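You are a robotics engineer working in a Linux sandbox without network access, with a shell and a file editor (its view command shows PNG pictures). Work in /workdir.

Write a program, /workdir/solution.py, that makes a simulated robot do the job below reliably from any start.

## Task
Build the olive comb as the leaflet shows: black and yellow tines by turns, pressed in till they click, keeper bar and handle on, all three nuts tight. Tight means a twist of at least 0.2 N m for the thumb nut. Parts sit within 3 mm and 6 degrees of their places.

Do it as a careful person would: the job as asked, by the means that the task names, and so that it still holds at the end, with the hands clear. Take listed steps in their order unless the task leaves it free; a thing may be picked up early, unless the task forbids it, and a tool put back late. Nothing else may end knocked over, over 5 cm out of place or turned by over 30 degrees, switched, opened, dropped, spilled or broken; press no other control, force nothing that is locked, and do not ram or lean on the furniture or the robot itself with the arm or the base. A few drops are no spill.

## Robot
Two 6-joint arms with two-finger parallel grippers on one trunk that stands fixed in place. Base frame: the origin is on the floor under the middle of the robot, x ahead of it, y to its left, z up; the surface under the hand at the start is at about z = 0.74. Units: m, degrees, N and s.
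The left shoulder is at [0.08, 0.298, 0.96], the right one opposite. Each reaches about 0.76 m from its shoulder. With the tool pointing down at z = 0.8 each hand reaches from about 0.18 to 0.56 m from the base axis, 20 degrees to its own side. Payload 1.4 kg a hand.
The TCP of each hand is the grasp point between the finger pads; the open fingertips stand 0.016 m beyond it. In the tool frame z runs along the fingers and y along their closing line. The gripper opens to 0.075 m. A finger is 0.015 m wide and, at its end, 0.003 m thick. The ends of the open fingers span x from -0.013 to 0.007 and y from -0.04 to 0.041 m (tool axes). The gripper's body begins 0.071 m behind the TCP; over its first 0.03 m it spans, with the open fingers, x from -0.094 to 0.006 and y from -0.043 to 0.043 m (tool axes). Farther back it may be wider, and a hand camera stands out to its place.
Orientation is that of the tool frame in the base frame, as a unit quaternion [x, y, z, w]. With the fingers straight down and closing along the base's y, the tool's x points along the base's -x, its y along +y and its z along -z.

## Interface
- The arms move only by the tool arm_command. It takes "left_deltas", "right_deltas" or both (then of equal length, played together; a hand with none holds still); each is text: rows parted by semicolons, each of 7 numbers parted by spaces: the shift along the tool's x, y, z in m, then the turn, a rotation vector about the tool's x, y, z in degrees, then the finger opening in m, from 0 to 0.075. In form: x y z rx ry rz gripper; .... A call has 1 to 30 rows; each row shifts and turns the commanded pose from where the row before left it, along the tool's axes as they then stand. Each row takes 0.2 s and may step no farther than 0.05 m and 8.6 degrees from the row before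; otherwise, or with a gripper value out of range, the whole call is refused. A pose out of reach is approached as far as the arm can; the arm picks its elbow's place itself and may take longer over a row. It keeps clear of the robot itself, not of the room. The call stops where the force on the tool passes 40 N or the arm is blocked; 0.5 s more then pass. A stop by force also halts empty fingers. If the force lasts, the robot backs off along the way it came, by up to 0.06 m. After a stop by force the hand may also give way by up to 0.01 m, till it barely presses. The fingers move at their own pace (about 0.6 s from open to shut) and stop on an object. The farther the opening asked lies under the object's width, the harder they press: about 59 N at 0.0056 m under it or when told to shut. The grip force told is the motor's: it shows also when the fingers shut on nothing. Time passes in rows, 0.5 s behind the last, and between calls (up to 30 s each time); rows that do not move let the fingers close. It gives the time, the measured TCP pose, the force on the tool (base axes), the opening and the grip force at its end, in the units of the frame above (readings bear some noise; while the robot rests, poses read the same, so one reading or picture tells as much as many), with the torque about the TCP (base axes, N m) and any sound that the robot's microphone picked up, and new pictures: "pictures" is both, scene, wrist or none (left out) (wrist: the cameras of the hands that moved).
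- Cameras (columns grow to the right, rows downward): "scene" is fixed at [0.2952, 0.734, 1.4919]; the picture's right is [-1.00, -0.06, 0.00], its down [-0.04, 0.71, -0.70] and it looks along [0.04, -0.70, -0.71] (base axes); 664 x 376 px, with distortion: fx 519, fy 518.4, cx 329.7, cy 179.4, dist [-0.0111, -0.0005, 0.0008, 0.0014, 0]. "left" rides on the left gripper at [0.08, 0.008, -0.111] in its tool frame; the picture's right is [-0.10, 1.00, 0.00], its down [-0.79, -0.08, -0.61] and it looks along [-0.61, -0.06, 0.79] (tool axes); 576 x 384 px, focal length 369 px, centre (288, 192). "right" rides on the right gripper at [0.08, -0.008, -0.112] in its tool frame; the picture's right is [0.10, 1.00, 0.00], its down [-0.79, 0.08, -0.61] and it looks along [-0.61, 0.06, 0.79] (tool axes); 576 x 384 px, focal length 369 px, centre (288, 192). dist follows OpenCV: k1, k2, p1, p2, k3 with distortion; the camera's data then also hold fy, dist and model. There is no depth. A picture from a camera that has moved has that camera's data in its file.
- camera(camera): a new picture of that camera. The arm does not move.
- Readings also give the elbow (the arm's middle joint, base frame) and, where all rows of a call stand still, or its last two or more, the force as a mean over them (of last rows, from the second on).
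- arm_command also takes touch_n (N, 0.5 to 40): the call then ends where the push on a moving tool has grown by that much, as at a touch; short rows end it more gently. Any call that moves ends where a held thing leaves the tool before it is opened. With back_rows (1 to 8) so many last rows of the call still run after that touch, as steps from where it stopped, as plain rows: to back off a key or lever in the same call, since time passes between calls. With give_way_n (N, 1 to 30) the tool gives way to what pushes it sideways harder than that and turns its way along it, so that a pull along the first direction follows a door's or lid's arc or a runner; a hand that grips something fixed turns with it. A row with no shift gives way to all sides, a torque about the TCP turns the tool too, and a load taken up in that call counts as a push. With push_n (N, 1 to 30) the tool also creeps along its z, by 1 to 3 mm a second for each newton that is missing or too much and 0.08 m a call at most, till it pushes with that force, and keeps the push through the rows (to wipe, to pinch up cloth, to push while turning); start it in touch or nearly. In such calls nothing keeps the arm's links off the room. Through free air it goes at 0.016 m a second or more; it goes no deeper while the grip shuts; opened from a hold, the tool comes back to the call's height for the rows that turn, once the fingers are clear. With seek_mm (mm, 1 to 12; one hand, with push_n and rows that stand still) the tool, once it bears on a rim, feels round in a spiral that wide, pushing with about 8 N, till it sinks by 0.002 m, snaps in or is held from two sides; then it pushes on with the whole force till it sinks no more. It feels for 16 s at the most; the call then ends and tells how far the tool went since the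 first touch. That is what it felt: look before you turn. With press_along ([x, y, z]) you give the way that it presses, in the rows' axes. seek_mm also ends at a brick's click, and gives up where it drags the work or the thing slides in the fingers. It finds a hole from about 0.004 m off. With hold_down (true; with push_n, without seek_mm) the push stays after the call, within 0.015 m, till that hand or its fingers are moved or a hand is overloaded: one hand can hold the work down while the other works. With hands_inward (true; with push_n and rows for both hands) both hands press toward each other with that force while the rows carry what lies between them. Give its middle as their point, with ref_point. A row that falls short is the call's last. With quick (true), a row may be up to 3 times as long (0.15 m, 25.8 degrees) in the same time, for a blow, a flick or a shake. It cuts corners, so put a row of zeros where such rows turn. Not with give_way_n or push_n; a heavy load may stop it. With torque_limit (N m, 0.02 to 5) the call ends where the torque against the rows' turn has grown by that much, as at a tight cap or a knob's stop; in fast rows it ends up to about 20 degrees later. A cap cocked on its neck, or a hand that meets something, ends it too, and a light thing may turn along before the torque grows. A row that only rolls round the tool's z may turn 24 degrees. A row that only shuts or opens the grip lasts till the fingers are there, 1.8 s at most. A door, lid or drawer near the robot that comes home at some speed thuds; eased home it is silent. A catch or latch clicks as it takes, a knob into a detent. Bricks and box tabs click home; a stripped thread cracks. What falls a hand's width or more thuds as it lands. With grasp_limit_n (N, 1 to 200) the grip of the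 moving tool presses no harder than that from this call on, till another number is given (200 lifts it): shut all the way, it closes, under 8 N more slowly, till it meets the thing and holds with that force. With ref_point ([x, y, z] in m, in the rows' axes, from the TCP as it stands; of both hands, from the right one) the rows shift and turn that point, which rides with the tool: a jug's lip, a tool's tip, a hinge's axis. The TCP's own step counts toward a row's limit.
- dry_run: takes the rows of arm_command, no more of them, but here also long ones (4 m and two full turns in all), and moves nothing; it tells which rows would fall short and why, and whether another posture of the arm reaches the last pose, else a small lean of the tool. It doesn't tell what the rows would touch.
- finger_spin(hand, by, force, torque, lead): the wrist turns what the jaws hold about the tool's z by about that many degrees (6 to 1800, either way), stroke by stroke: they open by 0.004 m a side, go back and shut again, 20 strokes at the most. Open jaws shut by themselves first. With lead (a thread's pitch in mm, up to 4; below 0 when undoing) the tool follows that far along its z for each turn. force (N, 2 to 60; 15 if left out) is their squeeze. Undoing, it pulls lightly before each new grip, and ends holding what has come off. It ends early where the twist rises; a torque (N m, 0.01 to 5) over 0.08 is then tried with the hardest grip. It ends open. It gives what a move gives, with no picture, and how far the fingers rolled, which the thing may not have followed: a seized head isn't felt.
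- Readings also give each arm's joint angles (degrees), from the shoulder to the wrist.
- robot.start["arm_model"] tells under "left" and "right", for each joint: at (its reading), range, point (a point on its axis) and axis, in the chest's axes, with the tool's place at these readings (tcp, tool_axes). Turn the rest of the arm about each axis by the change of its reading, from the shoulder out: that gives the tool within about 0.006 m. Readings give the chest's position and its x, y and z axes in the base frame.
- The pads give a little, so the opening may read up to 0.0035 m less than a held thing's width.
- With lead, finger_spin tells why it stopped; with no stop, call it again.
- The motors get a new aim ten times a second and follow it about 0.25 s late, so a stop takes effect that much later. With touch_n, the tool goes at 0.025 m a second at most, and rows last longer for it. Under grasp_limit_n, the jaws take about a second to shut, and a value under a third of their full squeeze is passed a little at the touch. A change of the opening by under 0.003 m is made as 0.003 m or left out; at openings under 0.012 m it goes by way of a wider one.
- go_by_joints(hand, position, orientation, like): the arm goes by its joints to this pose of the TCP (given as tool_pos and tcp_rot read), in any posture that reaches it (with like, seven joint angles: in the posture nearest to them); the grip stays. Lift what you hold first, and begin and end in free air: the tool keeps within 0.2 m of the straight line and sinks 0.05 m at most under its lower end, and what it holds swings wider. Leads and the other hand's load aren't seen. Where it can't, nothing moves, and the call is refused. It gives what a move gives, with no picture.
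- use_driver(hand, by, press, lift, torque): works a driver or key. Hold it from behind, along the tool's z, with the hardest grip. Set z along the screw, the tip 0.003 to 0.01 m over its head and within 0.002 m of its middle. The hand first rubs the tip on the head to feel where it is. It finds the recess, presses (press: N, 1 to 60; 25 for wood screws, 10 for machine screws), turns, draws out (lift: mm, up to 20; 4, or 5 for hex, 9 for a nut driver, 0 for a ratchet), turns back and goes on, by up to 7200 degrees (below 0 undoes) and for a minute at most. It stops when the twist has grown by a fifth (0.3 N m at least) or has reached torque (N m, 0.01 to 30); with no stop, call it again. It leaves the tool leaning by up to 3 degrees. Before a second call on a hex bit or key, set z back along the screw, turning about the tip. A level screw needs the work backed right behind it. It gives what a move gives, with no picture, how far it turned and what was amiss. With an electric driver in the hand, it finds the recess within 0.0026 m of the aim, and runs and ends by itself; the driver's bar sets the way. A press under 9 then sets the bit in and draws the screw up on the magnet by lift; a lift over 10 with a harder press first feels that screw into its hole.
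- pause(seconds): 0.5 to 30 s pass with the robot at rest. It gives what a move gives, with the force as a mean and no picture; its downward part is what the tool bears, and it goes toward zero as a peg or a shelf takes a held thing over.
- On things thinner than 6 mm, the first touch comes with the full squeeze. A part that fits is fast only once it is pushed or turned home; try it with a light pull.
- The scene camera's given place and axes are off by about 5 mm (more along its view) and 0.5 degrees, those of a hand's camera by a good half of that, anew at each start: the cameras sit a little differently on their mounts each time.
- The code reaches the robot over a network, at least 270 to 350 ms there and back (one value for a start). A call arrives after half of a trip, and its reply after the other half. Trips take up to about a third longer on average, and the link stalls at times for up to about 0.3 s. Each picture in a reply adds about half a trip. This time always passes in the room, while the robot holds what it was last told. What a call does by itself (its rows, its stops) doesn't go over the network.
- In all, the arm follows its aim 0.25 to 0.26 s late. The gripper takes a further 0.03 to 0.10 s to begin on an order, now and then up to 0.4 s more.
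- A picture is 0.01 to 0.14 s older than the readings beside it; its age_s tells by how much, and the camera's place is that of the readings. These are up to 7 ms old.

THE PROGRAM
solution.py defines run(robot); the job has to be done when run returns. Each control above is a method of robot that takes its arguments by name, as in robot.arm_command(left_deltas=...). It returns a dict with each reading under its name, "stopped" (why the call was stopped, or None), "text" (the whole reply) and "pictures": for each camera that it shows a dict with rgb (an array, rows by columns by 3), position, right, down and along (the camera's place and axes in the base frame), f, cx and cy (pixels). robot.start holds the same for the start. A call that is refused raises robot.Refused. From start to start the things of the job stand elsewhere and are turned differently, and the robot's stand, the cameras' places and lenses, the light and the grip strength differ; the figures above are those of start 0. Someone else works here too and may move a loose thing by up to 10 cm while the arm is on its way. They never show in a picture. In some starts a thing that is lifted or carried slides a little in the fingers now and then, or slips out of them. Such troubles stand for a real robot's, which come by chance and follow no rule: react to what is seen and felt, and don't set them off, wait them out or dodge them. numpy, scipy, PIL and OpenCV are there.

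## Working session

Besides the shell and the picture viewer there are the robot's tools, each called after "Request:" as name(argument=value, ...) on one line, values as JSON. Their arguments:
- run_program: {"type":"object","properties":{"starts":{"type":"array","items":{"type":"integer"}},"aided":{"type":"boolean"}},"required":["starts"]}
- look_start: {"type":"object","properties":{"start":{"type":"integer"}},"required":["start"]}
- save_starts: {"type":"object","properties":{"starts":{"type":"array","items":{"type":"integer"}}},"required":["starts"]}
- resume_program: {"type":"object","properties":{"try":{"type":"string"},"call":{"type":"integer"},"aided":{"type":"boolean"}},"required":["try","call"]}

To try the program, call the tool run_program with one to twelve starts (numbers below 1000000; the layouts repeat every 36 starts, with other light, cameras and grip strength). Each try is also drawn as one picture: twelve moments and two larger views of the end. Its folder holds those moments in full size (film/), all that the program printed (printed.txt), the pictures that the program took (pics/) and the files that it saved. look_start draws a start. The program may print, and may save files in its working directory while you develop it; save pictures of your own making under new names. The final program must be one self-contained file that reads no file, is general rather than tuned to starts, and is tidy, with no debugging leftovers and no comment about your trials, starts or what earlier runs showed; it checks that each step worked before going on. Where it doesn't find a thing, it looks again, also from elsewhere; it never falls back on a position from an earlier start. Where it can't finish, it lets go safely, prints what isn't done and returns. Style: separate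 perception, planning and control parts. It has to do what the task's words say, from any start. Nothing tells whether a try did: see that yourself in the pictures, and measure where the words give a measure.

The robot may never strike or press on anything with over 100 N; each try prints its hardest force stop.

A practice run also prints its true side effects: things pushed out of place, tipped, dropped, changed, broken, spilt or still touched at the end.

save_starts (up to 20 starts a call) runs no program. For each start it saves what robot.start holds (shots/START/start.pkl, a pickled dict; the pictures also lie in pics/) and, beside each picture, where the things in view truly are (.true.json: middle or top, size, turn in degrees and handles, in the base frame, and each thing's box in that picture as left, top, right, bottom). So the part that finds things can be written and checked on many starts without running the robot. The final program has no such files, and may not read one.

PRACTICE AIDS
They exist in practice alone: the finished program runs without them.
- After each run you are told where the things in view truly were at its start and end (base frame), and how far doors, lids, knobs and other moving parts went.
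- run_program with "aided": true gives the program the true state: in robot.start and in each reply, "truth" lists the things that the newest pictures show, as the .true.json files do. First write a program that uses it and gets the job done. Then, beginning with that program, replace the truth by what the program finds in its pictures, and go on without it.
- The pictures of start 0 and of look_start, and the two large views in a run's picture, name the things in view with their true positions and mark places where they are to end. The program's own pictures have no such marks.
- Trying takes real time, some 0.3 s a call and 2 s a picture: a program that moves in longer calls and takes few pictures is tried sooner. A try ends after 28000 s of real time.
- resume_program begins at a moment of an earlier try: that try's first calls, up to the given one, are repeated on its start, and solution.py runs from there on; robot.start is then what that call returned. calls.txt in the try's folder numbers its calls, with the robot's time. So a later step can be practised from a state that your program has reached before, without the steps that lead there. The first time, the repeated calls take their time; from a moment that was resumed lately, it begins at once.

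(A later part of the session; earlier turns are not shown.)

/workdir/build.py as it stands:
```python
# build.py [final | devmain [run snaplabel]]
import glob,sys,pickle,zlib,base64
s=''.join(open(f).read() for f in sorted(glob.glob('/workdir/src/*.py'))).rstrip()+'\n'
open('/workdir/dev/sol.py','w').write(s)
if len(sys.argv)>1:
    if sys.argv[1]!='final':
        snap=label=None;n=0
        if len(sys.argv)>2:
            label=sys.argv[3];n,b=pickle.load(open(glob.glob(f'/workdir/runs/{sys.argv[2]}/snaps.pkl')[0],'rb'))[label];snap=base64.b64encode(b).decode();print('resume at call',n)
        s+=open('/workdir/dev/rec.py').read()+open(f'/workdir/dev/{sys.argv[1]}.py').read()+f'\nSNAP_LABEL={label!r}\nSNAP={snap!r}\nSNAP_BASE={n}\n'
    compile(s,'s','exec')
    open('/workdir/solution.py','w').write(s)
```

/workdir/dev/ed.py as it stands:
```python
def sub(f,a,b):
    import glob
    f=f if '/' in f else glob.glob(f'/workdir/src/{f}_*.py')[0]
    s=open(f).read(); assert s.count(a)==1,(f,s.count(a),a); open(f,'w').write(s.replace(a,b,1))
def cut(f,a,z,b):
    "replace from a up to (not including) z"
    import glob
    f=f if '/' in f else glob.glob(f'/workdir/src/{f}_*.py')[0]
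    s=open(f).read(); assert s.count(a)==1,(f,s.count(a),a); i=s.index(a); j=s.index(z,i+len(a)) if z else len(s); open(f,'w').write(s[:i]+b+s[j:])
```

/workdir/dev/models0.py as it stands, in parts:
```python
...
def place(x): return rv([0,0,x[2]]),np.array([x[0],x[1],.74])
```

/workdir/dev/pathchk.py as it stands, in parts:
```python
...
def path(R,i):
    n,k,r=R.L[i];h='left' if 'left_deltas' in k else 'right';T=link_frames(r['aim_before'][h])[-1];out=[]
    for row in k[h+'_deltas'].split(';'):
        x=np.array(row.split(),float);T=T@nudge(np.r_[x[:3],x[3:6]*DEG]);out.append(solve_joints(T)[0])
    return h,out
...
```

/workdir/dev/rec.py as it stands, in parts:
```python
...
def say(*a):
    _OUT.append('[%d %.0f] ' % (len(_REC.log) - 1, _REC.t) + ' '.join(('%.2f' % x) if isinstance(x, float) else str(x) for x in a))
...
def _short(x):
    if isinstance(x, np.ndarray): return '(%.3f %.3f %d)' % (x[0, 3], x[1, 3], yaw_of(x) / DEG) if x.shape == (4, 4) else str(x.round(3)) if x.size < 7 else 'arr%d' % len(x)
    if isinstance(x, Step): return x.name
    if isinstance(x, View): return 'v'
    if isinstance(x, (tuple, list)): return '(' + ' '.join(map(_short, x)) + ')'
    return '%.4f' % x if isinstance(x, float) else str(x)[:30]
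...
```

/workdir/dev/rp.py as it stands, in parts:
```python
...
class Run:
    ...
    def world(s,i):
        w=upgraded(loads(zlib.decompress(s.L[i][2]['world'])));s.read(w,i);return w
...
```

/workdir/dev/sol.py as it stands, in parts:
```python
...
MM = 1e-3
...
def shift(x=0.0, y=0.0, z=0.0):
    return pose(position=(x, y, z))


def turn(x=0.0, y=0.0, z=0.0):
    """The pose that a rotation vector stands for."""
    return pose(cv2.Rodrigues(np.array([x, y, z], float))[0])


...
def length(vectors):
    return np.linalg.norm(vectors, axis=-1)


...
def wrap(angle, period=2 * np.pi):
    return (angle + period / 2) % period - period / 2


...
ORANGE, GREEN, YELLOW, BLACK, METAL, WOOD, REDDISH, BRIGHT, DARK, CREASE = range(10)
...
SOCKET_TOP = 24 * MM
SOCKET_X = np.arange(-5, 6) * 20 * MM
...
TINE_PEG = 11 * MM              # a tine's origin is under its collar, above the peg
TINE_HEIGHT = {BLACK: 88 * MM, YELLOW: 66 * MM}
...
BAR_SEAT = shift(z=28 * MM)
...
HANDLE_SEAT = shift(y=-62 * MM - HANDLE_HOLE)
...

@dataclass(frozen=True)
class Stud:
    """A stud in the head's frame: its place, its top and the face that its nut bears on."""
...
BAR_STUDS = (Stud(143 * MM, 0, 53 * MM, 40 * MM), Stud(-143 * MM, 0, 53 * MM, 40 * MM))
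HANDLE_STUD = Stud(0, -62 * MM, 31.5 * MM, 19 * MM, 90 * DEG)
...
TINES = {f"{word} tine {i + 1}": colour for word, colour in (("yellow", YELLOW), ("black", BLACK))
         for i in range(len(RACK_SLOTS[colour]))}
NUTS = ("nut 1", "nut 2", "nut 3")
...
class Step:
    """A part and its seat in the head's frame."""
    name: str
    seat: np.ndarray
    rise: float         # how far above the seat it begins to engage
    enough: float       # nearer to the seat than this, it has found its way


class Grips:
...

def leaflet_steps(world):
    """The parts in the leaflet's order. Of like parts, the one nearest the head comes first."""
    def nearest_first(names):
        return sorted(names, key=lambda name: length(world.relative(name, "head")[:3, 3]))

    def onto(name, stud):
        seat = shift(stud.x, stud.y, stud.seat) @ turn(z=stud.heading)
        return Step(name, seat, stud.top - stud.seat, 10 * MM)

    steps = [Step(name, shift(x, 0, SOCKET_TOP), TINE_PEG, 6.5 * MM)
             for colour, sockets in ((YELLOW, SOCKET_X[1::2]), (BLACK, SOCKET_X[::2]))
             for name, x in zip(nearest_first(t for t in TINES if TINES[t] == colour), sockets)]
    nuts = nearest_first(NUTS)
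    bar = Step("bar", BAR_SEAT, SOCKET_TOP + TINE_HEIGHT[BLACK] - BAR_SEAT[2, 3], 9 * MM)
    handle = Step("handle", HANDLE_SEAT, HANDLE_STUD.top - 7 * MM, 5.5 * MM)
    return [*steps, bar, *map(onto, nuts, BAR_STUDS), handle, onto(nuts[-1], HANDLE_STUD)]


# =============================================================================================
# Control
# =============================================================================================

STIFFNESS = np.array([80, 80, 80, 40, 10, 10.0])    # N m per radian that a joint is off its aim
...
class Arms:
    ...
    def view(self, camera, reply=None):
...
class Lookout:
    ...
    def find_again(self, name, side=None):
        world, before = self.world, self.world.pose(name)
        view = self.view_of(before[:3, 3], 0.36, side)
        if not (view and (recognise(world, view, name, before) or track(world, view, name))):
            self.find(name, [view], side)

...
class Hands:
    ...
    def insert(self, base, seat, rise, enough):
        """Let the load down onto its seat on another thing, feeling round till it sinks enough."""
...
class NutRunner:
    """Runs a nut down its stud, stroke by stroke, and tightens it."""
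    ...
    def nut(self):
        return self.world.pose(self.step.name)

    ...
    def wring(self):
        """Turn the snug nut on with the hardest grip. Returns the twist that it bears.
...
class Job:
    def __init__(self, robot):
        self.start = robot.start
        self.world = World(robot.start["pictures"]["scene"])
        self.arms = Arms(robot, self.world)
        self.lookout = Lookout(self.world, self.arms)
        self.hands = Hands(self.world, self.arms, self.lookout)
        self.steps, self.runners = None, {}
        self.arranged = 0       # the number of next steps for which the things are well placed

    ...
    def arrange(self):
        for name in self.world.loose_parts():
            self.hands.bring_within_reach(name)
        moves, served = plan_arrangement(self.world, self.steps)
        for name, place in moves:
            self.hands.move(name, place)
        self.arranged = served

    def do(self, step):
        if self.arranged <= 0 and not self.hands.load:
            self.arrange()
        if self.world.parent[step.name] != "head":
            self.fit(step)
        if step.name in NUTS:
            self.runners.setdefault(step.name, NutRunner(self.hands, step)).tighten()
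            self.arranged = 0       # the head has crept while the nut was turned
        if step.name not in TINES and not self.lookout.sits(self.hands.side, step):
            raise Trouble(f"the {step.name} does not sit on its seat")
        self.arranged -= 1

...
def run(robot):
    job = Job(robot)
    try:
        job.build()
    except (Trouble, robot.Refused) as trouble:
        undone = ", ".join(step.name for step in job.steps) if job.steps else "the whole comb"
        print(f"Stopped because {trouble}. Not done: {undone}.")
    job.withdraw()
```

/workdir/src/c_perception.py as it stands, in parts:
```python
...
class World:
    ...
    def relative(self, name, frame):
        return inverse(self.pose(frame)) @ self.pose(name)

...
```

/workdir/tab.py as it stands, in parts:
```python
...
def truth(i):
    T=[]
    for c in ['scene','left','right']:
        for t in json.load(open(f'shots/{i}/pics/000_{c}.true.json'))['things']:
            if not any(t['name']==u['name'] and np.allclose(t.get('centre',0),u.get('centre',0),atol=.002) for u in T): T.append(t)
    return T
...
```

```bash
cd /workdir && cat > dev/x9.py <<'EOF'
def main(job, rec, label):
    w, a = job.world, job.arms
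    stud = BAR_STUDS[0]
    step = Step('nut 1', shift(stud.x, stud.y, stud.seat) @ turn(z=stud.heading), stud.top - stud.seat, 10 * MM)
    say('place', _short(w.place['nut 1']), _short(step.seat))
    r = NutRunner(job.hands, step)
    def note(lab, tw):
        a.view(r.side); n = truth('nut', r.nut[:3, 3])[0]; h = truth('head')[0]; b = truth('bar')[0]
        say('AT', lab, 'n%d' % wrap(216 - n[1] + h[1], 360), 'H%d/%d' % h[1:], 'tw %.2f' % tw, 'bar', b[0][2], b[2], n[0])
    job.arrange()
    for i in range(6):
        try: note('again', r.wring())
        except Lost as l: say('lost', l); job.lookout.find_again(l.name)
EOF
export OMP_NUM_THREADS=1; python3 build.py x9 034_start67 handle; python3 dev/wr2.py 034 2>&1 | tail -30
```

```text
resume at call 473
106 nut 3 [0.143, 0.0] 12/6 12/5 12/7 12/7 12/6 12/6 go 12/95 12/95 12/95 258/93 142/92 25/91 267/89 SNUG 17/89 W0.22 350/89 W0.26 324/89 W0.41 302/89 W0.44 279/89
106 nut 1 [-0.143, 0.0] 23/62 24/7 go 24/95 24/95 24/95 268/93 154/92 37/91 283/89 SNUG 23/89 W0.31 0/89 W0.38 334/89 W0.39 311/89 W0.49 290/89
106 nut 2 [0.0, -0.062] go SNUG SNUG W0.34 W0.25 W0.33 W0.29 W0.60
44 nut 3 [0.143, 0.0] 145/8 go 144/95 144/95 144/95 30/93 274/92 158/91 44/89 SNUG 153/89 W0.53 128/89 W0.51 117/89 W0.36 94/89 W0.38 79/89
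44 nut 2 [-0.143, 0.0] 39/5 go 39/95 39/95 39/95 282/93 166/92 50/91 296/89 SNUG 36/89 W0.30 9/89 W0.39 347/89 W0.43 325/89 W0.46 308/89
44 nut 1 [0.0, -0.062] go SNUG W0.46 W0.31 W0.40 W0.46
54 nut 3 [0.143, 0.0] 226/61 226/6 go 226/95 226/95 226/95 112/93 359/92 245/91 132/89 SNUG 235/89 W0.46 216/89 W0.28 189/89 W0.41 168/89 W0.43 147/89
54 nut 2 [-0.143, 0.0] 271/5 go 271/95 271/95 271/95 155/93 39/92 285/91 169/89 SNUG 269/89 W0.29 241/89 241/89 241/89 241/89 241/89 W0.34 217/89 W0.44 194/89 W0.54 173/89
54 nut 1 [0.0, -0.062] go SNUG W0.42 W0.40 W0.51 W0.53
60 nut 3 [0.143, 0.0] 156/5 go 157/95 157/95 157/95 43/93 288/92 174/91 60/89 SNUG 165/89 W0.39 144/89 W0.24 120/89 W0.36 97/89 W0.36 80/89
60 nut 1 [-0.143, 0.0] 339/61 340/6 go 339/95 339/95 339/95 224/93 108/92 355/91 241/89 SNUG 337/89 W0.31 310/89 311/89 311/89 311/89 311/89 W0.35 285/89 W0.43 264/89 W0.30 243/89 W0.32 231/89 W0.39 217/89
60 nut 2 [0.0, -0.062] go SNUG W0.33 W0.48 W0.39 W0.41
67 nut 1 [0.143, 0.0] 208/9 go 209/95 209/95 209/95 95/93 340/92 226/91 110/89 SNUG 218/89 W0.44 193/89 W0.48 181/89 W0.40 180/89 W0.53 178/89
67 nut 2 [-0.143, 0.0] 106/61 106/8 go 107/95 107/95 107/95 351/93 235/92 120/91 5/89 SNUG 107/89 W0.24 80/89 W0.30 57/89 W0.40 37/89 W0.54 17/89
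67 nut 3 [0.0, -0.062] go SNUG W0.32 W0.27 W0.32 W0.33
90 nut 3 [0.143, 0.0] 226/61 226/6 go 226/95 226/95 226/95 111/93 356/92 240/91 125/89 SNUG 229/89 W0.26 204/89 W0.27 178/89 W0.38 156/89 W0.57 133/89
90 nut 2 [-0.143, 0.0] 255/5 go 255/95 255/95 255/95 139/93 22/92 267/91 151/89 SNUG 253/89 W0.26 226/89 W0.34 201/89 W0.45 180/89 W0.48 159/89
90 nut 1 [0.0, -0.062] 132/42 132/84 go 133/73 133/73 133/73 17/72 260/71 146/69 30/68 SNUG 131/67 131/67 131/67 go 130/67 130/67 130/67 130/67 SNUG 124/67 W0.45 106/67 W0.34 82/67 W0.45 62/67 W0.44 46/67
```

Request:
resume_program(try="034_start67", call=473, aided=true)

```text
start 67: the program ran to its end; ended at 1326 s after 77 calls; force stops 0; side effects: none; picture: runs/037_start67/film.png
truly, at the start (base frame, m): comb head middle [0.552, 0.109, 0.767], turned 97.0 degrees; keeper bar middle [0.378, -0.181, 0.746], turned 85.0 degrees; comb handle middle [0.562, -0.172, 0.753], turned 6.0 degrees; long tine middle [0.423, 0.275, 0.794], turned -86.0 degrees; long tine middle [0.425, 0.239, 0.794], turned -86.0 degrees; long tine middle [0.428, 0.203, 0.794], turned -86.0 degrees; long tine middle [0.431, 0.167, 0.794], turned -86.0 degrees; long tine middle [0.433, 0.131, 0.794], turned -86.0 degrees; long tine middle [0.436, 0.095, 0.794], turned -86.0 degrees; short tine middle [0.376, 0.253, 0.783], turned -86.0 degrees; short tine middle [0.379, 0.217, 0.783], turned -86.0 degrees; short tine middle [0.382, 0.181, 0.783], turned -86.0 degrees; short tine middle [0.384, 0.146, 0.783], turned -86.0 degrees; short tine middle [0.387, 0.11, 0.783], turned -86.0 degrees; thumb nut middle [0.675, -0.294, 0.748], turned 122.0 degrees; thumb nut middle [0.776, -0.364, 0.748], turned -165.0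 degrees
truly, at the end (base frame, m): comb head middle [0.435, -0.108, 0.767], turned 91.0 degrees; keeper bar middle [0.401, -0.108, 0.774], turned 91.0 degrees; comb handle middle [0.502, -0.339, 0.753], turned 80.0 degrees; long tine middle [0.423, 0.275, 0.794], turned -86.0 degrees; long tine middle [0.425, 0.239, 0.794], turned -86.0 degrees; long tine middle [0.428, 0.203, 0.794], turned -86.0 degrees; long tine middle [0.433, 0.131, 0.794], turned -86.0 degrees; long tine middle [0.436, 0.095, 0.794], turned -86.0 degrees; short tine middle [0.376, 0.253, 0.783], turned -86.0 degrees; short tine middle [0.379, 0.217, 0.783], turned -86.0 degrees; short tine middle [0.387, 0.11, 0.783], turned -86.0 degrees; thumb nut middle [0.404, -0.252, 0.789], turned 108.0 degrees; thumb nut middle [0.398, 0.034, 0.789], turned 180.0 degrees; thumb nut middle [0.375, -0.465, 0.748], turned -157.0 degrees; tine board middle [0.405, 0.183, 0.748], turned -86.0 degrees
```

```bash
cd /workdir && grep -E "AT |place|lost|TROUBLE|PLAN|Trace|Error|twist" runs/037_start67/out.txt | cut -c1-200 | head -40
```

```text
[0 1186] place (0.143 -0.000 0) (0.143 0.000 0)
[0 1186]   PLAN (2 ()) cpu 3.16
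[14 1222] > twist left [0.4  0.03 0.78]
[14 1222] < twist 0.3410
[17 1225] AT again n61 H90/0 tw 0.34 bar 0.77 0 [0.404, 0.029, 0.789]
[26 1242] > twist left [0.4  0.03 0.78]
[26 1242] < twist 0.4505
[29 1245] AT again n85 H91/0 tw 0.45 bar 0.77 0 [0.402, 0.03, 0.789]
[40 1264] > twist left [0.4  0.03 0.78]
[40 1264] < twist 0.3921
[43 1267] AT again n99 H90/0 tw 0.39 bar 0.77 0 [0.401, 0.031, 0.789]
[52 1284] > twist left [0.4  0.03 0.78]
[52 1284] < twist 0.5897
[55 1288] AT again n115 H91/0 tw 0.59 bar 0.77 0 [0.399, 0.032, 0.789]
[63 1304] > twist left [0.4  0.03 0.78]
[63 1304] < twist 0.4320
[66 1306] AT again n124 H90/0 tw 0.43 bar 0.77 0 [0.399, 0.033, 0.789]
[74 1322] > twist left [0.4  0.03 0.78]
[74 1322] < twist 0.5132
[77 1325] AT again n127 H91/0 tw 0.51 bar 0.77 0 [0.398, 0.034, 0.789]
```

```bash
cd /workdir && ls runs | awk -F_ '{a[$1]=a[$1]" "substr($2,6)} END{for(k in a) print k":"a[k]}' | sort | tail -22; cat dev/ed.py; cat dev/tr.sh; cat dev/wr2.py
```

```text
015: 36 37 38 39 40 41 42 43 44 45 46 47
016: 48 49
017: 100 101
018: 47 54 59 60 63 70
019: 106 77 83 90 96 99
021: 104 106 37 38 44 45 50 51 54 59 60 77
022: 45
023: 106 38 44 54 77 90
024: 44
025: 38
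026: 38
027: 38
028: 38
029: 38
030: 38
031: 38
032: 38
033: 38
034: 106 44 54 60 67 90
035: 67
036: 67
037: 67
def sub(f,a,b):
    import glob
    f=f if '/' in f else glob.glob(f'/workdir/src/{f}_*.py')[0]
    s=open(f).read(); assert s.count(a)==1,(f,s.count(a),a); open(f,'w').write(s.replace(a,b,1))
def cut(f,a,z,b):
    "replace from a up to (not including) z"
    import glob
    f=f if '/' in f else glob.glob(f'/workdir/src/{f}_*.py')[0]
    s=open(f).read(); assert s.count(a)==1,(f,s.count(a),a); i=s.index(a); j=s.index(z,i+len(a)) if z else len(s); open(f,'w').write(s[:i]+b+s[j:])
#!/bin/bash
# tr.sh RUNPREFIX : troubles per start
for d in /workdir/runs/$1*; do echo "== $(basename $d)"; awk '/SNAP [a-z]/ && !/SNAP trouble/ {s=$4" "$5" "$6} /TROUBLE|GAVE|Error/ {print s": "$0}' $d/out.txt | sed "s/TROUBLE the //; s/is not where it was/LOST/; s/'//g" | cut -c1-170; done
import sys; sys.path.insert(0,'dev')
from rp import *
import re
for d in sorted(glob.glob(f'/workdir/runs/{sys.argv[1]}*')):
    R=Run(os.path.basename(d)); lines=open(d+'/out.txt').read().split('\n')
    marks=[(int(l[1:].split()[0]),l.split('SNAP ')[1].strip()) for l in lines if 'SNAP' in l and 'trouble' not in l]+[(10**6,'')]
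    for (a,nut),(b,_) in zip(marks,marks[1:]):
        if not nut.startswith('nut'): continue
        ev=[]; start=None
        for l in lines:
            if not l.startswith('['): continue
            i=int(l[1:].split()[0])
            if a<=i<=b:
                if '> insert' in l and start is None: start=i; seat=[float(x) for x in l.split('(')[1].split()[:2]]
                if '< wring' in l: ev.append((i,'W%.2f'%float(l.split()[-1])))
                if 'torque grew' in l: ev.append((i,'SNUG'))
                if '> let_go' in l and start: ev.append((i,'go'))
        if start is None: continue
        for i in R.P:
            if start<=i<=b:
                T=R.L[i][2].get('truth') or []; H=[t for t in T if t['name']=='comb head']
                if not H: continue
                H=H[0]; F=on_table(*H['centre'][:2],H['yaw']*DEG)@shift(y=.035); p=(F@shift(*seat))[:3,3]
                N=[t for t in T if 'nut' in t['name'] and length(t['centre'][:2]-p[:2])<.015]
                if N: ev.append((i,'%d/%d'%((N[0]['yaw']-H['yaw'])%360,round(N[0]['centre'][2]*1000)%100)))
        print(d.split('start')[1],nut,seat,' '.join(e[1] for e in sorted(ev)))
```

```bash
cd /workdir && cat src/c_perception.py
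```

```text
# =============================================================================================
# Perception: pictures
# =============================================================================================

def ramp(values, low, high):
    return np.clip((values - low) / (high - low), 0, 1)


def sample(image, pixels):
    """The image at a two-dimensional array of pixel places."""
    pixels = pixels.astype(np.float32)
    return cv2.remap(image, pixels[..., 0], pixels[..., 1], cv2.INTER_LINEAR,
                     borderMode=cv2.BORDER_REPLICATE)


class View:
    """One picture, with a map for each look, and masks of what the camera's own hand hides and of
    what hand and load cover."""

    def __init__(self, camera, picture):
        self.camera = camera
        self.focal = np.array([picture["f"], picture.get("fy", picture["f"])])
        self.centre = np.array([picture["cx"], picture["cy"]]) - 0.5
        rgb = np.asarray(picture["rgb"], np.float32)
        if picture.get("dist") is not None:
            lens = np.c_[np.diag([*self.focal, 1])[:, :2], [*self.centre, 1]]
            rgb = cv2.undistort(rgb, lens, np.asarray(picture["dist"], float))
        self.rgb = cv2.GaussianBlur(rgb, (0, 0), 0.6)
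        self.hidden, self.covered = np.zeros((2, *rgb.shape[:2]), np.uint8)
        self.eye = self.colour = self.maps = None

    def pixels(self, points):
        """Where points, given in the camera's frame, show."""
        return points[..., :2] / np.maximum(points[..., 2:], 1e-3) * self.focal + self.centre

    def lookup(self, image, pixels, outside=0):
        """The image at the nearest pixels, and `outside` near and beyond its rim."""
        size = np.array(image.shape[1::-1])
        inside = ((pixels > 2) & (pixels < size - 3)).all(-1)
        index = np.clip(pixels + 0.5, 0, size - 1).astype(int)
        return np.where(inside, image[index[..., 1], index[..., 0]], outside)

    def shows(self, pixels):
        return self.lookup(self.hidden, pixels, 1) == 0

    def paint(self, mask, polygon):
        cv2.fillPoly(mask, [self.pixels(polygon).clip(-5000, 5000).round().astype(np.int32)], 1)

    def hide_fingers(self, mount, gap):
        finger = np.vstack([[0.006, 0.033, -0.075], FINGER_OUTLINE, [-0.075, 0.002, -0.065]])
        slides = np.array(rectangle(0.007, -0.2, -0.05, 0.05, -0.062))
        for polygon in (*((finger + [0, gap / 2, 0]) * [1, s, 1] for s in (1, -1)), slides):
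            self.paint(self.hidden, apply(inverse(mount), polygon))
        self.hidden = cv2.dilate(self.hidden, np.ones((7, 7), np.uint8))
        self.covered |= self.hidden

    def cover(self, shape, in_camera):
        for solid in shape.solids:
            corners = apply(in_camera, solid.corners)
            rim = cv2.convexHull(self.pixels(corners).astype(np.float32), returnPoints=False)
            self.paint(self.covered, corners[rim.ravel()])

    def classify(self, eye):
        """Balance the colours on the table's top, and work out the map of each look."""
        self.eye = eye
        spots = np.array(grid(np.arange(0.3, 0.75, 0.01), np.arange(-0.55, 0.45, 0.01), [TABLE_Z]))
        pixels = self.pixels(apply(inverse(eye), spots))
        pixels = pixels[self.shows(pixels)].astype(int)
        seen = self.rgb[pixels[:, 1], pixels[:, 0]]
        if len(seen) < 100:
            seen = self.rgb[::6, ::6].reshape(-1, 3)
        pale = (seen.max(1) > 85) & (seen.max(1) < 248) & (seen.min(1) > 0.5 * seen.max(1))
        self.colour = self.rgb / np.maximum(np.median(seen[pale] if pale.any() else seen, 0), 1)
        red, green, blue = cv2.split(self.colour)
        total, top = red + green + blue + 0.15, self.colour.max(2)
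        redness, yellowness = (red - green) / total, (green - blue) / total
        greenness = (green - np.maximum(red, 0.7 * red + 0.3 * blue)) / np.minimum(total, 1.8)
        glare = ramp(self.rgb[..., 1], 170, 225)      # washes colours out
        self.maps = {
            ORANGE: ramp(redness, 0.08, 0.28),
            GREEN: ramp(greenness, 0.03 - 0.01 * glare, 0.14 - 0.08 * glare),
            YELLOW: ramp(yellowness, 0.14, 0.3) * ramp(redness, 0.2, 0.12),
            BLACK: ramp(top, 0.75, 0.3),
            METAL: ramp(-yellowness, 0.01, 0.04) * ramp(top, 0.6, 0.85),
            WOOD: ramp(redness + yellowness, 0.02, 0.12) * ramp(redness, 0.22, 0.14),
            REDDISH: ramp(redness, 0.03, 0.11),
            BRIGHT: ramp(blue, 0, 2),
            DARK: ramp(top, 1.5, 0),
            CREASE: total / 3,
        }

    def shows_table(self, spots):
        """For those of these spots that are in view, whether they have the table's colour."""
        pixels = self.pixels(apply(inverse(self.eye), spots))
        colours = sample(self.colour, pixels[None])[0][self.shows(pixels)]
        return colours.min(1) > np.maximum(0.6, 0.86 * colours.max(1))

    def find_edges(self, pixels, normals, looks, reach):
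        """How far along its normal each expected edge shows, and whether it does at all."""
        steps = np.arange(-reach.max() - 2, reach.max() + 2.01, 0.5)
        lines = pixels[:, None] + normals[:, None] * steps[:, None]
        profile = np.zeros(lines.shape[:2])
        for look in np.unique(looks):
            profile[looks == look] = sample(self.maps[look], lines[looks == look])
        fall = -7 * gaussian_filter1d(profile, 2, axis=1, order=1, mode="nearest")
        fall[looks == CREASE] = abs(fall[looks == CREASE])
        fall *= ((fall >= np.roll(fall, 1, 1)) & (fall > np.roll(fall, -1, 1))
                 & (abs(steps) <= reach[:, None]) & self.shows(lines))
        best = (fall / (1 + (steps / reach[:, None])**2)).argmax(1)
        found = fall[np.arange(len(best)), best] > 0.15

        fine = np.arange(-2.5, 2.51, 0.25)
        places = steps[best][:, None] + fine
        colours = sample(self.colour, pixels[:, None] + normals[:, None] * places[..., None])
        contrast = colours[:, -3:].mean(1) - colours[:, :3].mean(1)
        slope = np.clip(np.diff((colours * contrast[:, None]).sum(2), axis=1), 0, None)**2 + 1e-12
        return (slope * (places[:, 1:] - 0.125)).sum(1) / slope.sum(1), found

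    def colour_score(self, probes, poses):
        """How well the colours agree with a thing's probes, for each of its possible poses."""
        in_camera = (inverse(self.eye) @ poses).astype(np.float32)
        score = np.zeros(len(poses))
        for points, look, weight in probes:
            pixels = self.pixels(apply(in_camera, points.astype(np.float32)))
            doubt = 0.3 if weight > 0 else 0.1
            image = np.where(self.covered, doubt, self.maps[look])
            score += weight * self.lookup(image, pixels, doubt).mean(1)
        return score / sum(weight for _, _, weight in probes if weight > 0)


def fit_mount(side, shots):
    """The camera's pose on its hand, from the outline of the fingers in (view, gap) pairs."""
    counts = [14, 8, 3, 5, 14]
    piece = np.repeat(np.arange(len(counts)), counts)
    share = np.concatenate([(np.arange(n) + 1.5) / (n + 2) for n in counts])[:, None]
    greys = [view.rgb.mean(2) for view, _ in shots]

    def outline(error, view, gap):
        to_camera = inverse(CAMERA_MOUNT[side] @ nudge(error))
        pixels, normals = [], []
        for s in (1, -1):
            corners = view.pixels(apply(to_camera, (FINGER_OUTLINE + [0, gap / 2, 0]) * [1, s, 1]))
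            along = np.diff(corners, axis=0)[piece]
            pixels.append(corners[piece] + share * along)
            normals.append(s * unit(along[:, ::-1] * [-1, 1]))
        return np.vstack(pixels), np.vstack(normals)

    def contrast(error):
        total = 0.0
        for (view, gap), grey in zip(shots, greys):
            pixels, normals = outline(error, view, gap)
            inside, outside = sample(grey, np.array([pixels - 3 * normals, pixels + 3 * normals]))
            total += np.clip(outside - inside, -50, 50).sum()
        return total

    across = np.arange(-7, 7.1, 1.0)
    error = max((np.r_[np.array(offset) * MM, 0, 0, 0]
                 for offset in grid(across, across, range(-9, 10, 3))), key=contrast)
    prior = np.diag(1 / np.array([4 * MM] * 3 + [0.25 * DEG] * 3)**2)
    for reach in (6, 5, 4, 3, 3, 3):
        steps = np.arange(-reach, reach + 0.01, 0.25)
        stiffness, pull = prior.copy(), -prior @ error
        for (view, gap), grey in zip(shots, greys):
            pixels, normals = outline(error, view, gap)
            rise = np.diff(sample(grey, pixels[:, None] + normals[:, None] * steps[:, None]))
            crest = np.clip(rise - rise.max(1, keepdims=True) / 2, 0, None) + 1e-9
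            miss = crest @ (steps[1:] - 0.125) / crest.sum(1)
            weight = (rise.max(1) > 3) / (1 + (4 * miss / reach)**2)**2
            slopes = np.array([((outline(error + step, view, gap)[0] - pixels) * normals).sum(1)
                               for step in np.eye(6) * 1e-5]) / 1e-5
            stiffness += (slopes * weight) @ slopes.T
            pull += (slopes * weight) @ miss
        error = error + np.linalg.solve(stiffness, pull)
    return CAMERA_MOUNT[side] @ nudge(error)


# =============================================================================================
# Perception: what is where
# =============================================================================================

def spread(across, up, tilt, yaw):
    """Standard deviations of a pose, given in millimetres and degrees."""
    return np.array([across * MM, across * MM, up * MM, tilt * DEG, tilt * DEG, yaw * DEG])


# What an arm's readings may be off by: its base, its joints' zeros, what is added to these as the
# arm stretches, its sag, its tool, a rest that holds only near the present posture, and the play in
# its first joint.
BASE, ZEROS, STRETCH, SAG, TOOL, LOCAL, PLAY = (
    slice(*ends) for ends in itertools.pairwise((0, 6, 12, 18, 20, 26, 32, 33)))
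ARM_SPREAD = np.r_[spread(12, 6, 1, 0.3), np.array([0.5, 1, 1, 3.5, 2.5, 3]) * DEG,
                   np.array([1.2, 0.8, 1, 0.8, 0.3, 0.3]) * DEG, [0.1 * DEG] * 2,
                   spread(1.5, 1.5, 0.3, 0.3), spread(0.7, 0.7, 0.15, 0.15), 0.09 * DEG]
BACKLASH = 0.08 * DEG


@dataclass
class Edges:
    """Expected edge points, each in the frame of the thing that owns it."""
    owners: np.ndarray
    points: np.ndarray
    outward: np.ndarray
    looks: np.ndarray
    slack: np.ndarray           # pixels by which the true edge may differ from its drawing


@dataclass
class Match:
    """How many of a thing's edge points were in view, and how many of them showed."""
    expected: int = 0
    shown: int = 0

    def __add__(self, other):
        return Match(self.expected + other.expected, self.shown + other.shown)

    @property
    def share(self):
        return self.shown / max(self.expected, 1)


class World:
    """A Kalman filter over the poses of the things and the errors of arms and cameras.

    A thing's pose counts from its parent: a hand, another thing, or None for the room.
    """

    def __init__(self, scene_picture):
        axes = [scene_picture[key] for key in ("right", "down", "along")]
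        self.scene_as_told = from_axes(axes, scene_picture["position"])
        self.mount = dict(CAMERA_MOUNT)
        self.joints, self.gap, self.block = {}, {}, {}
        self.table = None       # two corners of what is known to be table
        self.mishaps = []       # tool poses that did not work out
        size = 0
        for name in (*SIDES, "scene", *SHAPES):
            self.block[name] = size + np.arange(len(ARM_SPREAD) if name in SIDES else 6)
            size += len(self.block[name])
        self.covariance = np.zeros((size, size))
        self.start_over()

    def start_over(self):
        self.parent, self.place = {}, {}
        self.errors = {side: np.zeros(len(ARM_SPREAD)) for side in SIDES}
        self.covariance *= 0
        for side in SIDES:
            self.loosen(side, ARM_SPREAD)
        self.put("scene", self.scene_as_told, spread(5, 10, 0.5, 0.5))

    def fork(self):
        """A copy to try things on."""
        return copy.deepcopy(self)

    def adopt(self, other):
        self.__dict__.update(other.fork().__dict__)

    # ---- things

    def things(self):
        return [name for name in SHAPES if name in self.place]

    def loose_parts(self):
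        """The parts that lie about, and have still to go onto the head."""
        return [name for name in self.things()
                if self.parent[name] is None and name not in ("head", "rack", "leaflet")]

    def family(self, name):
        """The thing, or hand, and all that rides on it."""
        riders = [other for other in self.things() if self.parent[other] == name]
        return [name] + [member for rider in riders for member in self.family(rider)]

    def put(self, name, place, deviations=np.zeros(6), parent=None):
        self.parent[name], self.place[name] = parent, place
        self.covariance[self.block[name]] = self.covariance[:, self.block[name]] = 0
        self.loosen(name, deviations)

    def loosen(self, name, deviations):
        block = self.block[name]
        self.covariance[block, block] += deviations**2

    def loosen_about(self, name, frame, deviations):
        """Allow for shifts along, and turns about, the axes of a frame in the room."""
        slopes = np.linalg.solve(frame_twists(self.pose(name)), frame_twists(frame)) * deviations
        self.covariance[np.ix_(self.block[name], self.block[name])] += slopes @ slopes.T

    def jostle(self, name, deviations):
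        """Allow for shifts and turns of a thing on the table."""
        self.loosen_about(name, shift(*self.pose(name)[:3, 3]),
                          deviations * [1, 1, 1, 1, 1, name not in NUTS])

    def clasp(self, name, side, hold, deviations):
        """Let a thing ride in a hand, whose pads centre it and square it to their faces."""
        off = self.relative(name, side) @ hold
        in_hand = shift(off[0, 3], 0, off[2, 3]) @ turn(y=rotation_vector(off)[1]) @ inverse(hold)
        self.put(name, in_hand, parent=side)
        self.loosen_about(name, self.pose(side), deviations)

    def held(self, side):
        """The thing in a hand, or None."""
        return next((name for name in self.things() if self.parent[name] == side), None)

    def forget(self, name):
        for member in self.family(name):
            self.place.pop(member, None)
            self.parent.pop(member, None)

    def pose(self, name):
        """The pose of a thing, or of a hand's tool, in the room."""
        if name is None:
            return np.eye(4)
        if name in SIDES:
            return self.arm_frames(name, self.joints[name])[-1]
        return self.pose(self.parent[name]) @ self.place[name]

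    def relative(self, name, frame):
        return inverse(self.pose(frame)) @ self.pose(name)

    def shape(self, name):
        return hand_shape(round(self.gap[name] / MM)) if name in SIDES else SHAPES[name]
< truncated lines 319-369 >
...  out[:, self.block[name]] = frame_twists(self.pose(name))
            return out
        frames = self.arm_frames(name, self.joints[name])
        hinges, tool = joint_twists(frames), frame_twists(frames[-1])
        out = self.twists(None)
        out[:, self.block[name]] = np.hstack([
            frame_twists(ARM_BASE[name] @ shift(*self.errors[name][:3])), hinges,
            hinges * stretch(self.joints[name]), hinges[:, 1:3] * sag_loads(self.joints[name]),
            tool, tool, hinges[:, :1]])
        return out

    def correct(self, change):
        for side in SIDES:
            self.errors[side] = self.errors[side] + change[self.block[side]]
        for name in self.place:
            self.place[name] = self.place[name] @ nudge(change[self.block[name]])

    def expected_edges(self, view, names):
        """The edge points of these things that nothing hides from the view."""
        eye = self.eye(view.camera)
        spacing = (2.5 if view.camera == "scene" else 4) / view.focal[0]
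        parts = []
        for name in names:
            frame, shape = self.pose(name), SHAPES[name]
            points, outward, edges = shape.outline((inverse(frame) @ eye)[:3, 3], spacing)
            parts.append((np.full(len(points), name), points, outward, shape.looks[edges],
                          shape.is_loop[edges], apply(frame, points), outward @ frame[:3, :3].T))
        columns = [np.concatenate(column) for column in zip(*parts)]
        keep = view.shows(view.pixels(apply(inverse(eye), columns[5])))
        owners, points, outward, looks, is_loop, spots, ways = (c[keep] for c in columns)
        keep = np.ones(len(spots), bool)
        distance = length(spots - eye[:3, 3])
        bodies = [(name, inverse(self.pose(name))) for name in (*self.things(), *SIDES)
                  if name != view.camera]
        for pixels in (0.3, 2.5):
            aside = pixels * distance / view.focal[0]
            beside = spots + ways * aside[:, None]
            for name, to_body in bodies:
                share, look = self.shape(name).cast((to_body @ eye)[:3, 3], apply(to_body, beside))
                allowed = np.where(is_loop & (owners == name), 5 * MM + 2 * aside, MM + aside)
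                keep &= (1 - share) * distance < allowed
                dark_on_dark = (looks == BLACK) & (name in SIDES)
                keep &= np.isinf(share) | ~((look == looks) | dark_on_dark)
        slack = np.where(looks == GREEN, NUT_LOBES, 0.15 * MM) * view.focal[0] / distance
        return Edges(owners[keep], points[keep], outward[keep], looks[keep], slack[keep])

    def project(self, view, edges):
        """The edges' pixels and normals, and how the state moves them along these normals."""
        eye = self.eye(view.camera)
        spots, ways = np.zeros_like(edges.points), np.zeros_like(edges.points)
        groups = [(str(name), edges.owners == name) for name in np.unique(edges.owners)]
        for name, own in groups:
            frame = self.pose(name)
            spots[own] = apply(frame, edges.points[own])
            ways[own] = edges.outward[own] @ frame[:3, :3].T
        seen = apply(inverse(eye), spots)
        normals = unit((ways @ eye[:3, :3])[:, :2])
        pulls = np.c_[normals, -(normals * seen[:, :2]).sum(1) / seen[:, 2]]
        pulls = (pulls * view.focal[0] / seen[:, 2:]) @ eye[:3, :3].T
        wrenches = np.c_[pulls, np.cross(spots, pulls)]
        slopes, of_camera = np.zeros((len(spots), len(self.covariance))), self.twists(view.camera)
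        for name, own in groups:
            slopes[own] = wrenches[own] @ (self.twists(name) - of_camera)
        return view.pixels(seen), normals, slopes

    def absorb(self, slopes, misses, weights, so_far):
        """One step of the iterated update. Returns the whole change and the covariance after it."""
        weighted = slopes.T * weights
        after = np.linalg.solve(np.eye(len(so_far)) + self.covariance @ (weighted @ slopes),
                                self.covariance)
        total = after @ (weighted @ (misses + slopes @ so_far))
        self.correct(total - so_far)
        return total, (after + after.T) / 2

    def fit(self, view, names, like=None):
        """Update the state from the edges of these things. Returns a Match for each of them.

        With `like`, another world, the search for the edges begins where that one has them.
        """
        matches = {name: Match() for name in names}
        change = np.zeros(len(self.covariance))
        edges = (like or self).expected_edges(view, names)
        if len(edges.points) < 8:
            return matches
        if like:
            goal = like.project(view, edges)[0]
            for _ in range(3):
                pixels, normals, slopes = self.project(view, edges)
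                change, _ = self.absorb(slopes, ((goal - pixels) * normals).sum(1),
                                        np.full(len(goal), 0.3 / len(goal)), change)
        pixels, normals, slopes = self.project(view, edges)
        doubt = np.sqrt(((slopes @ self.covariance) * slopes).sum(1).clip(0))
        widest = np.clip(3 * doubt, 3, 6 if view.camera == "scene" else 22)
        for stage, share in enumerate((1, 0.7, 0.4, 0.22, 0.1, 0)):
            if stage == 3:
                edges, old = self.expected_edges(view, names), edges
                if len(edges.points) < 8:
                    return matches
                of_thing = {name: widest[old.owners == name].max(initial=3) for name in names}
                widest = np.array([of_thing[name] for name in edges.owners])
                pixels, normals, slopes = self.project(view, edges)
            reach = 1.8 + 1.5 * edges.slack + (widest - 2) * share
            offsets, found = view.find_edges(pixels, normals, edges.looks, reach)
            found &= (reach < 9) | ~np.isin(edges.looks, (CREASE, DARK))    # these come in rows
            goal = pixels + normals * offsets[:, None]
            for softness in (0.7, 0.4, 0.3):
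                misses = ((goal - pixels) * normals).sum(1)
                weights = found / (1 + (misses / (softness * reach))**2)**2 / (0.6 * reach)**2
                change, after = self.absorb(slopes, misses, weights, change)
                pixels, normals, slopes = self.project(view, edges)
        self.covariance = after
        shown = found & (abs(((goal - pixels) * normals).sum(1)) < 1.4 + edges.slack)
        for name in names:
            own = edges.owners == name
            matches[name] = Match(int(own.sum()), int(shown[own].sum()))
        return matches


# =============================================================================================
# Perception: finding things
# =============================================================================================

WORK_AREA = ((0.15, 0.9), (-0.8, 0.65))
JUST_FOUND = spread(40, 0.1, 0.02, 15)
NUDGED = spread(8, 0, 0, 4)
TOUCHED = spread(1.5, 0, 0, 0.6)
SEATED = spread(0.3, 0.2, 0.3, 0)
GRIPPED = np.array([0.7 * MM, 0.2 * MM, 0.7 * MM, 0.3 * DEG, 0.8 * DEG, 0.3 * DEG])
SLID = np.array([4 * MM, 0, 4 * MM, 0, 8 * DEG, 0])


def probes_of(world, name):
    """The colour probes of a thing and its riders, in the thing's frame."""
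    return [(apply(world.relative(member, name), points), look, weight)
            for member in world.family(name) for points, look, weight in SHAPES[member].probes]


def likely_poses(world, view, name, area, count):
    """The poses on the table, within an area, at which the colours speak for the thing."""
    probes = probes_of(world, name)
    (points, look, _), lying = probes[0], LYING[name]
    step = 4 * MM if name in TINES else 8 * MM
    middle = apply(lying, points).mean(0)
    xs, ys = (np.arange(*span, step) for span in area)
    spots = np.array(grid(xs, ys, [TABLE_Z + middle[2]]))
    widened = cv2.dilate(np.maximum(view.maps[look], 0.45 * view.covered), np.ones((5, 5)))
    strength = view.lookup(widened, view.pixels(apply(inverse(view.eye), spots)))
    if "bar" in world.family(name)[1:]:     # the bar hides the head's middle
        strength = cv2.dilate(strength.reshape(len(xs), -1), np.ones((9, 9))).ravel()
    order = np.argsort(-strength)[:2500]
    spots = spots[order[strength[order] > 0.4]]
    if not len(spots):
        return []
    yaw_step = (360 if name in NUTS else 6) * DEG
    about_middle = shift(-middle[0], -middle[1]) @ lying

    def score(places):
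        return view.colour_score(probes, on_table(*places.T) @ about_middle)

    places = np.array([(x, y, yaw) for x, y, _ in spots for yaw in np.arange(0, 6.28, yaw_step)])
    scores = score(places)
    steps = np.array(grid(*[np.linspace(-1, 1, 5)] * 3)) * [step, step, yaw_step % (2 * np.pi)]
    found = []
    while len(found) < count and scores.max() > 0.25:
        best = places[scores.argmax()]
        scores[(length(places[:, :2] - best[:2]) < 25 * MM)
               & (abs(wrap(places[:, 2] - best[2])) < 30 * DEG)] = -1
        for scale in (1, 0.4):
            near = score(best + scale * steps)
            best = best + scale * steps[near >= near.max() - 0.01].mean(0)
        found.append((near.max(), on_table(*best) @ about_middle))
    return sorted(found, key=lambda item: -item[0])


def fitted(world, view, name, rounds, trial=None):
    """A fork of the world with a thing and its riders fitted to the view, and how they match."""
    for _ in range(rounds):
        like, trial = trial, world.fork()
        match = sum(trial.fit(view, trial.family(name), like).values(), Match())
    return trial, match


def is_sound(name, match):
    return match.share > 0.6 and match.shown >= (10 if name in (*NUTS, *TINES) else 30)


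def displacement(name, before, after):
    """How far a thing's corners have moved between two poses, at most."""
    return length(apply(after - before, SHAPES[name].corners)).max()


def miscount(world, view):
    """By how far along its row of holes the bar is mistaken, to judge by where the row ends."""
    signs = np.zeros(2 * len(SOCKET_X) - 1)
    for first in (0, len(SOCKET_X) - 1):
        trial = world.fork()
        trial.place["bar"] = world.place["bar"] @ shift(SOCKET_X[first])
        edges = trial.expected_edges(view, ["bar"])
        pixels, normals, _ = trial.project(view, edges)
        for index, x in enumerate(SOCKET_X, first):
            rim = (edges.looks == DARK) & (abs(edges.points[:, 0] - x) < 8 * MM)
            if rim.sum() >= 6:
                signs[index] = view.find_edges(pixels[rim], normals[rim], np.full(rim.sum(), CREASE),
                                               np.full(rim.sum(), 2.5))[1].mean() - 0.4
    doubt = 0.15 * (SOCKET_X != 0) + abs(SOCKET_X)
    return SOCKET_X[np.argmax(np.convolve(signs, np.ones(len(SOCKET_X)), "valid") - doubt)]


def accept(world, trial, view, name):
    world.adopt(trial)
    if name == "bar":
        world.place[name] = world.place[name] @ shift(miscount(world, view))


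def track(world, view, name):
    """Bring a thing's pose up to date, also if it was nudged or has slid in the fingers.

    Tells whether it shows about where it should, or None if the view leaves that open.
    """
    trial, match = fitted(world, view, name, 2)
    if match.share < 0.85:
        loose, parent = world.fork(), world.parent[name]
        if parent in SIDES:
            loose.loosen_about(name, world.pose(parent), SLID)
        else:
            loose.jostle(name, NUDGED)
        other, better = fitted(loose, view, name, 3)
        if better.share > match.share + 0.12 and better.shown > match.shown + 8:
            trial, match = other, better
    if is_sound(name, match):
        accept(world, trial, view, name)
        return True
    return False if match.expected >= 20 and match.share < 0.3 else None


def height_over_seat(world, view, name, seat):
    """How far above its seat on the head a part shows, or None if it does not show there."""
    loose = world.fork()
    loose.put(name, seat, SEATED + spread(0, 4, 0 if name in NUTS else 1, 0), "head")
    trial, match = fitted(loose, view, name, 3)
    heights = apply(trial.place[name] - seat, SHAPES[name].corners)[:, 2]
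    return heights.max() if is_sound(name, match) else None


def candidates(world, views, name, area):
    """Likely poses of a thing on the table, the best first, but for those of the other nuts."""
    taken = [world.pose(nut)[:2, 3] for nut in NUTS
             if name in NUTS and nut != name and nut in world.place]
    found = [item for view in views
             for item in likely_poses(world, view, name, area, 3 + len(taken))]
    return [place for score, place in sorted(found, key=lambda item: -item[0])
            if score > (0.7 if name in NUTS else 0.5)
            and all(length(place[:2, 3] - spot) > 22 * MM for spot in taken)]


def recognise(world, view, name, near, unmoved=False):
    """Search the view for a thing that lies on the table somewhere near a pose.

    If it is known to be unmoved, the place where it shows tells what the arm is off by.
    """
    fits = []
    area = near[:2, 3:] + np.array([-1, 1]) * (45 * MM if unmoved else 140 * MM)
    for place in [near, *candidates(world, [view], name, area)]:
        trial = world.fork()
        trial.put(name, place)
        trial.jostle(name, JUST_FOUND)
        trial, match = fitted(trial, view, name, 3)
        if is_sound(name, match):
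            fits.append((match.shown / (match.expected + 10) - displacement(name, near, place) / 2,
                         trial))
    if not fits:
        return False
    best = max(fits, key=lambda item: item[0])[1]
    if unmoved:
        best, match = fitted(world, view, name, 1, best)
        if not is_sound(name, match):
            return False
    accept(world, best, view, name)
    return True


def find_leaflet(world, views):
    """Note the leaflet, which faces the robot from behind the head, to keep clear of it."""
    world.put("leaflet", np.eye(4))
    area = ((world.pose("head")[0, 3], 1.1), WORK_AREA[1])
    found = [(score, place) for view in views
             for score, place in likely_poses(world, view, "leaflet", area, 5)
             if score > 0.4 and place[0, 1] > 0.7]
    world.forget("leaflet")
    if found:
        world.put("leaflet", max(found, key=lambda item: item[0])[1])
    return bool(found)


def find_table(world, views):
    """Note how far the table reaches for sure: under all things, and beside them if it shows."""
    under = np.vstack([apply(world.pose(name), SHAPES[name].corners) for name in world.things()])
    world.table = (under[:, :2].min(0), under[:, :2].max(0))
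    for corner, outward in zip(world.table, (-1, 1)):
        strip = np.array(grid(world.table[0][0] + np.arange(0.02, 0.25, 0.01),
                              corner[1] + outward * np.arange(0.1, 0.15, 0.01), [TABLE_Z]))
        bare = np.concatenate([view.shows_table(strip) for view in views])
        if len(bare) > 30 and bare.mean() > 0.75:
            corner[1] += outward * 0.11
```

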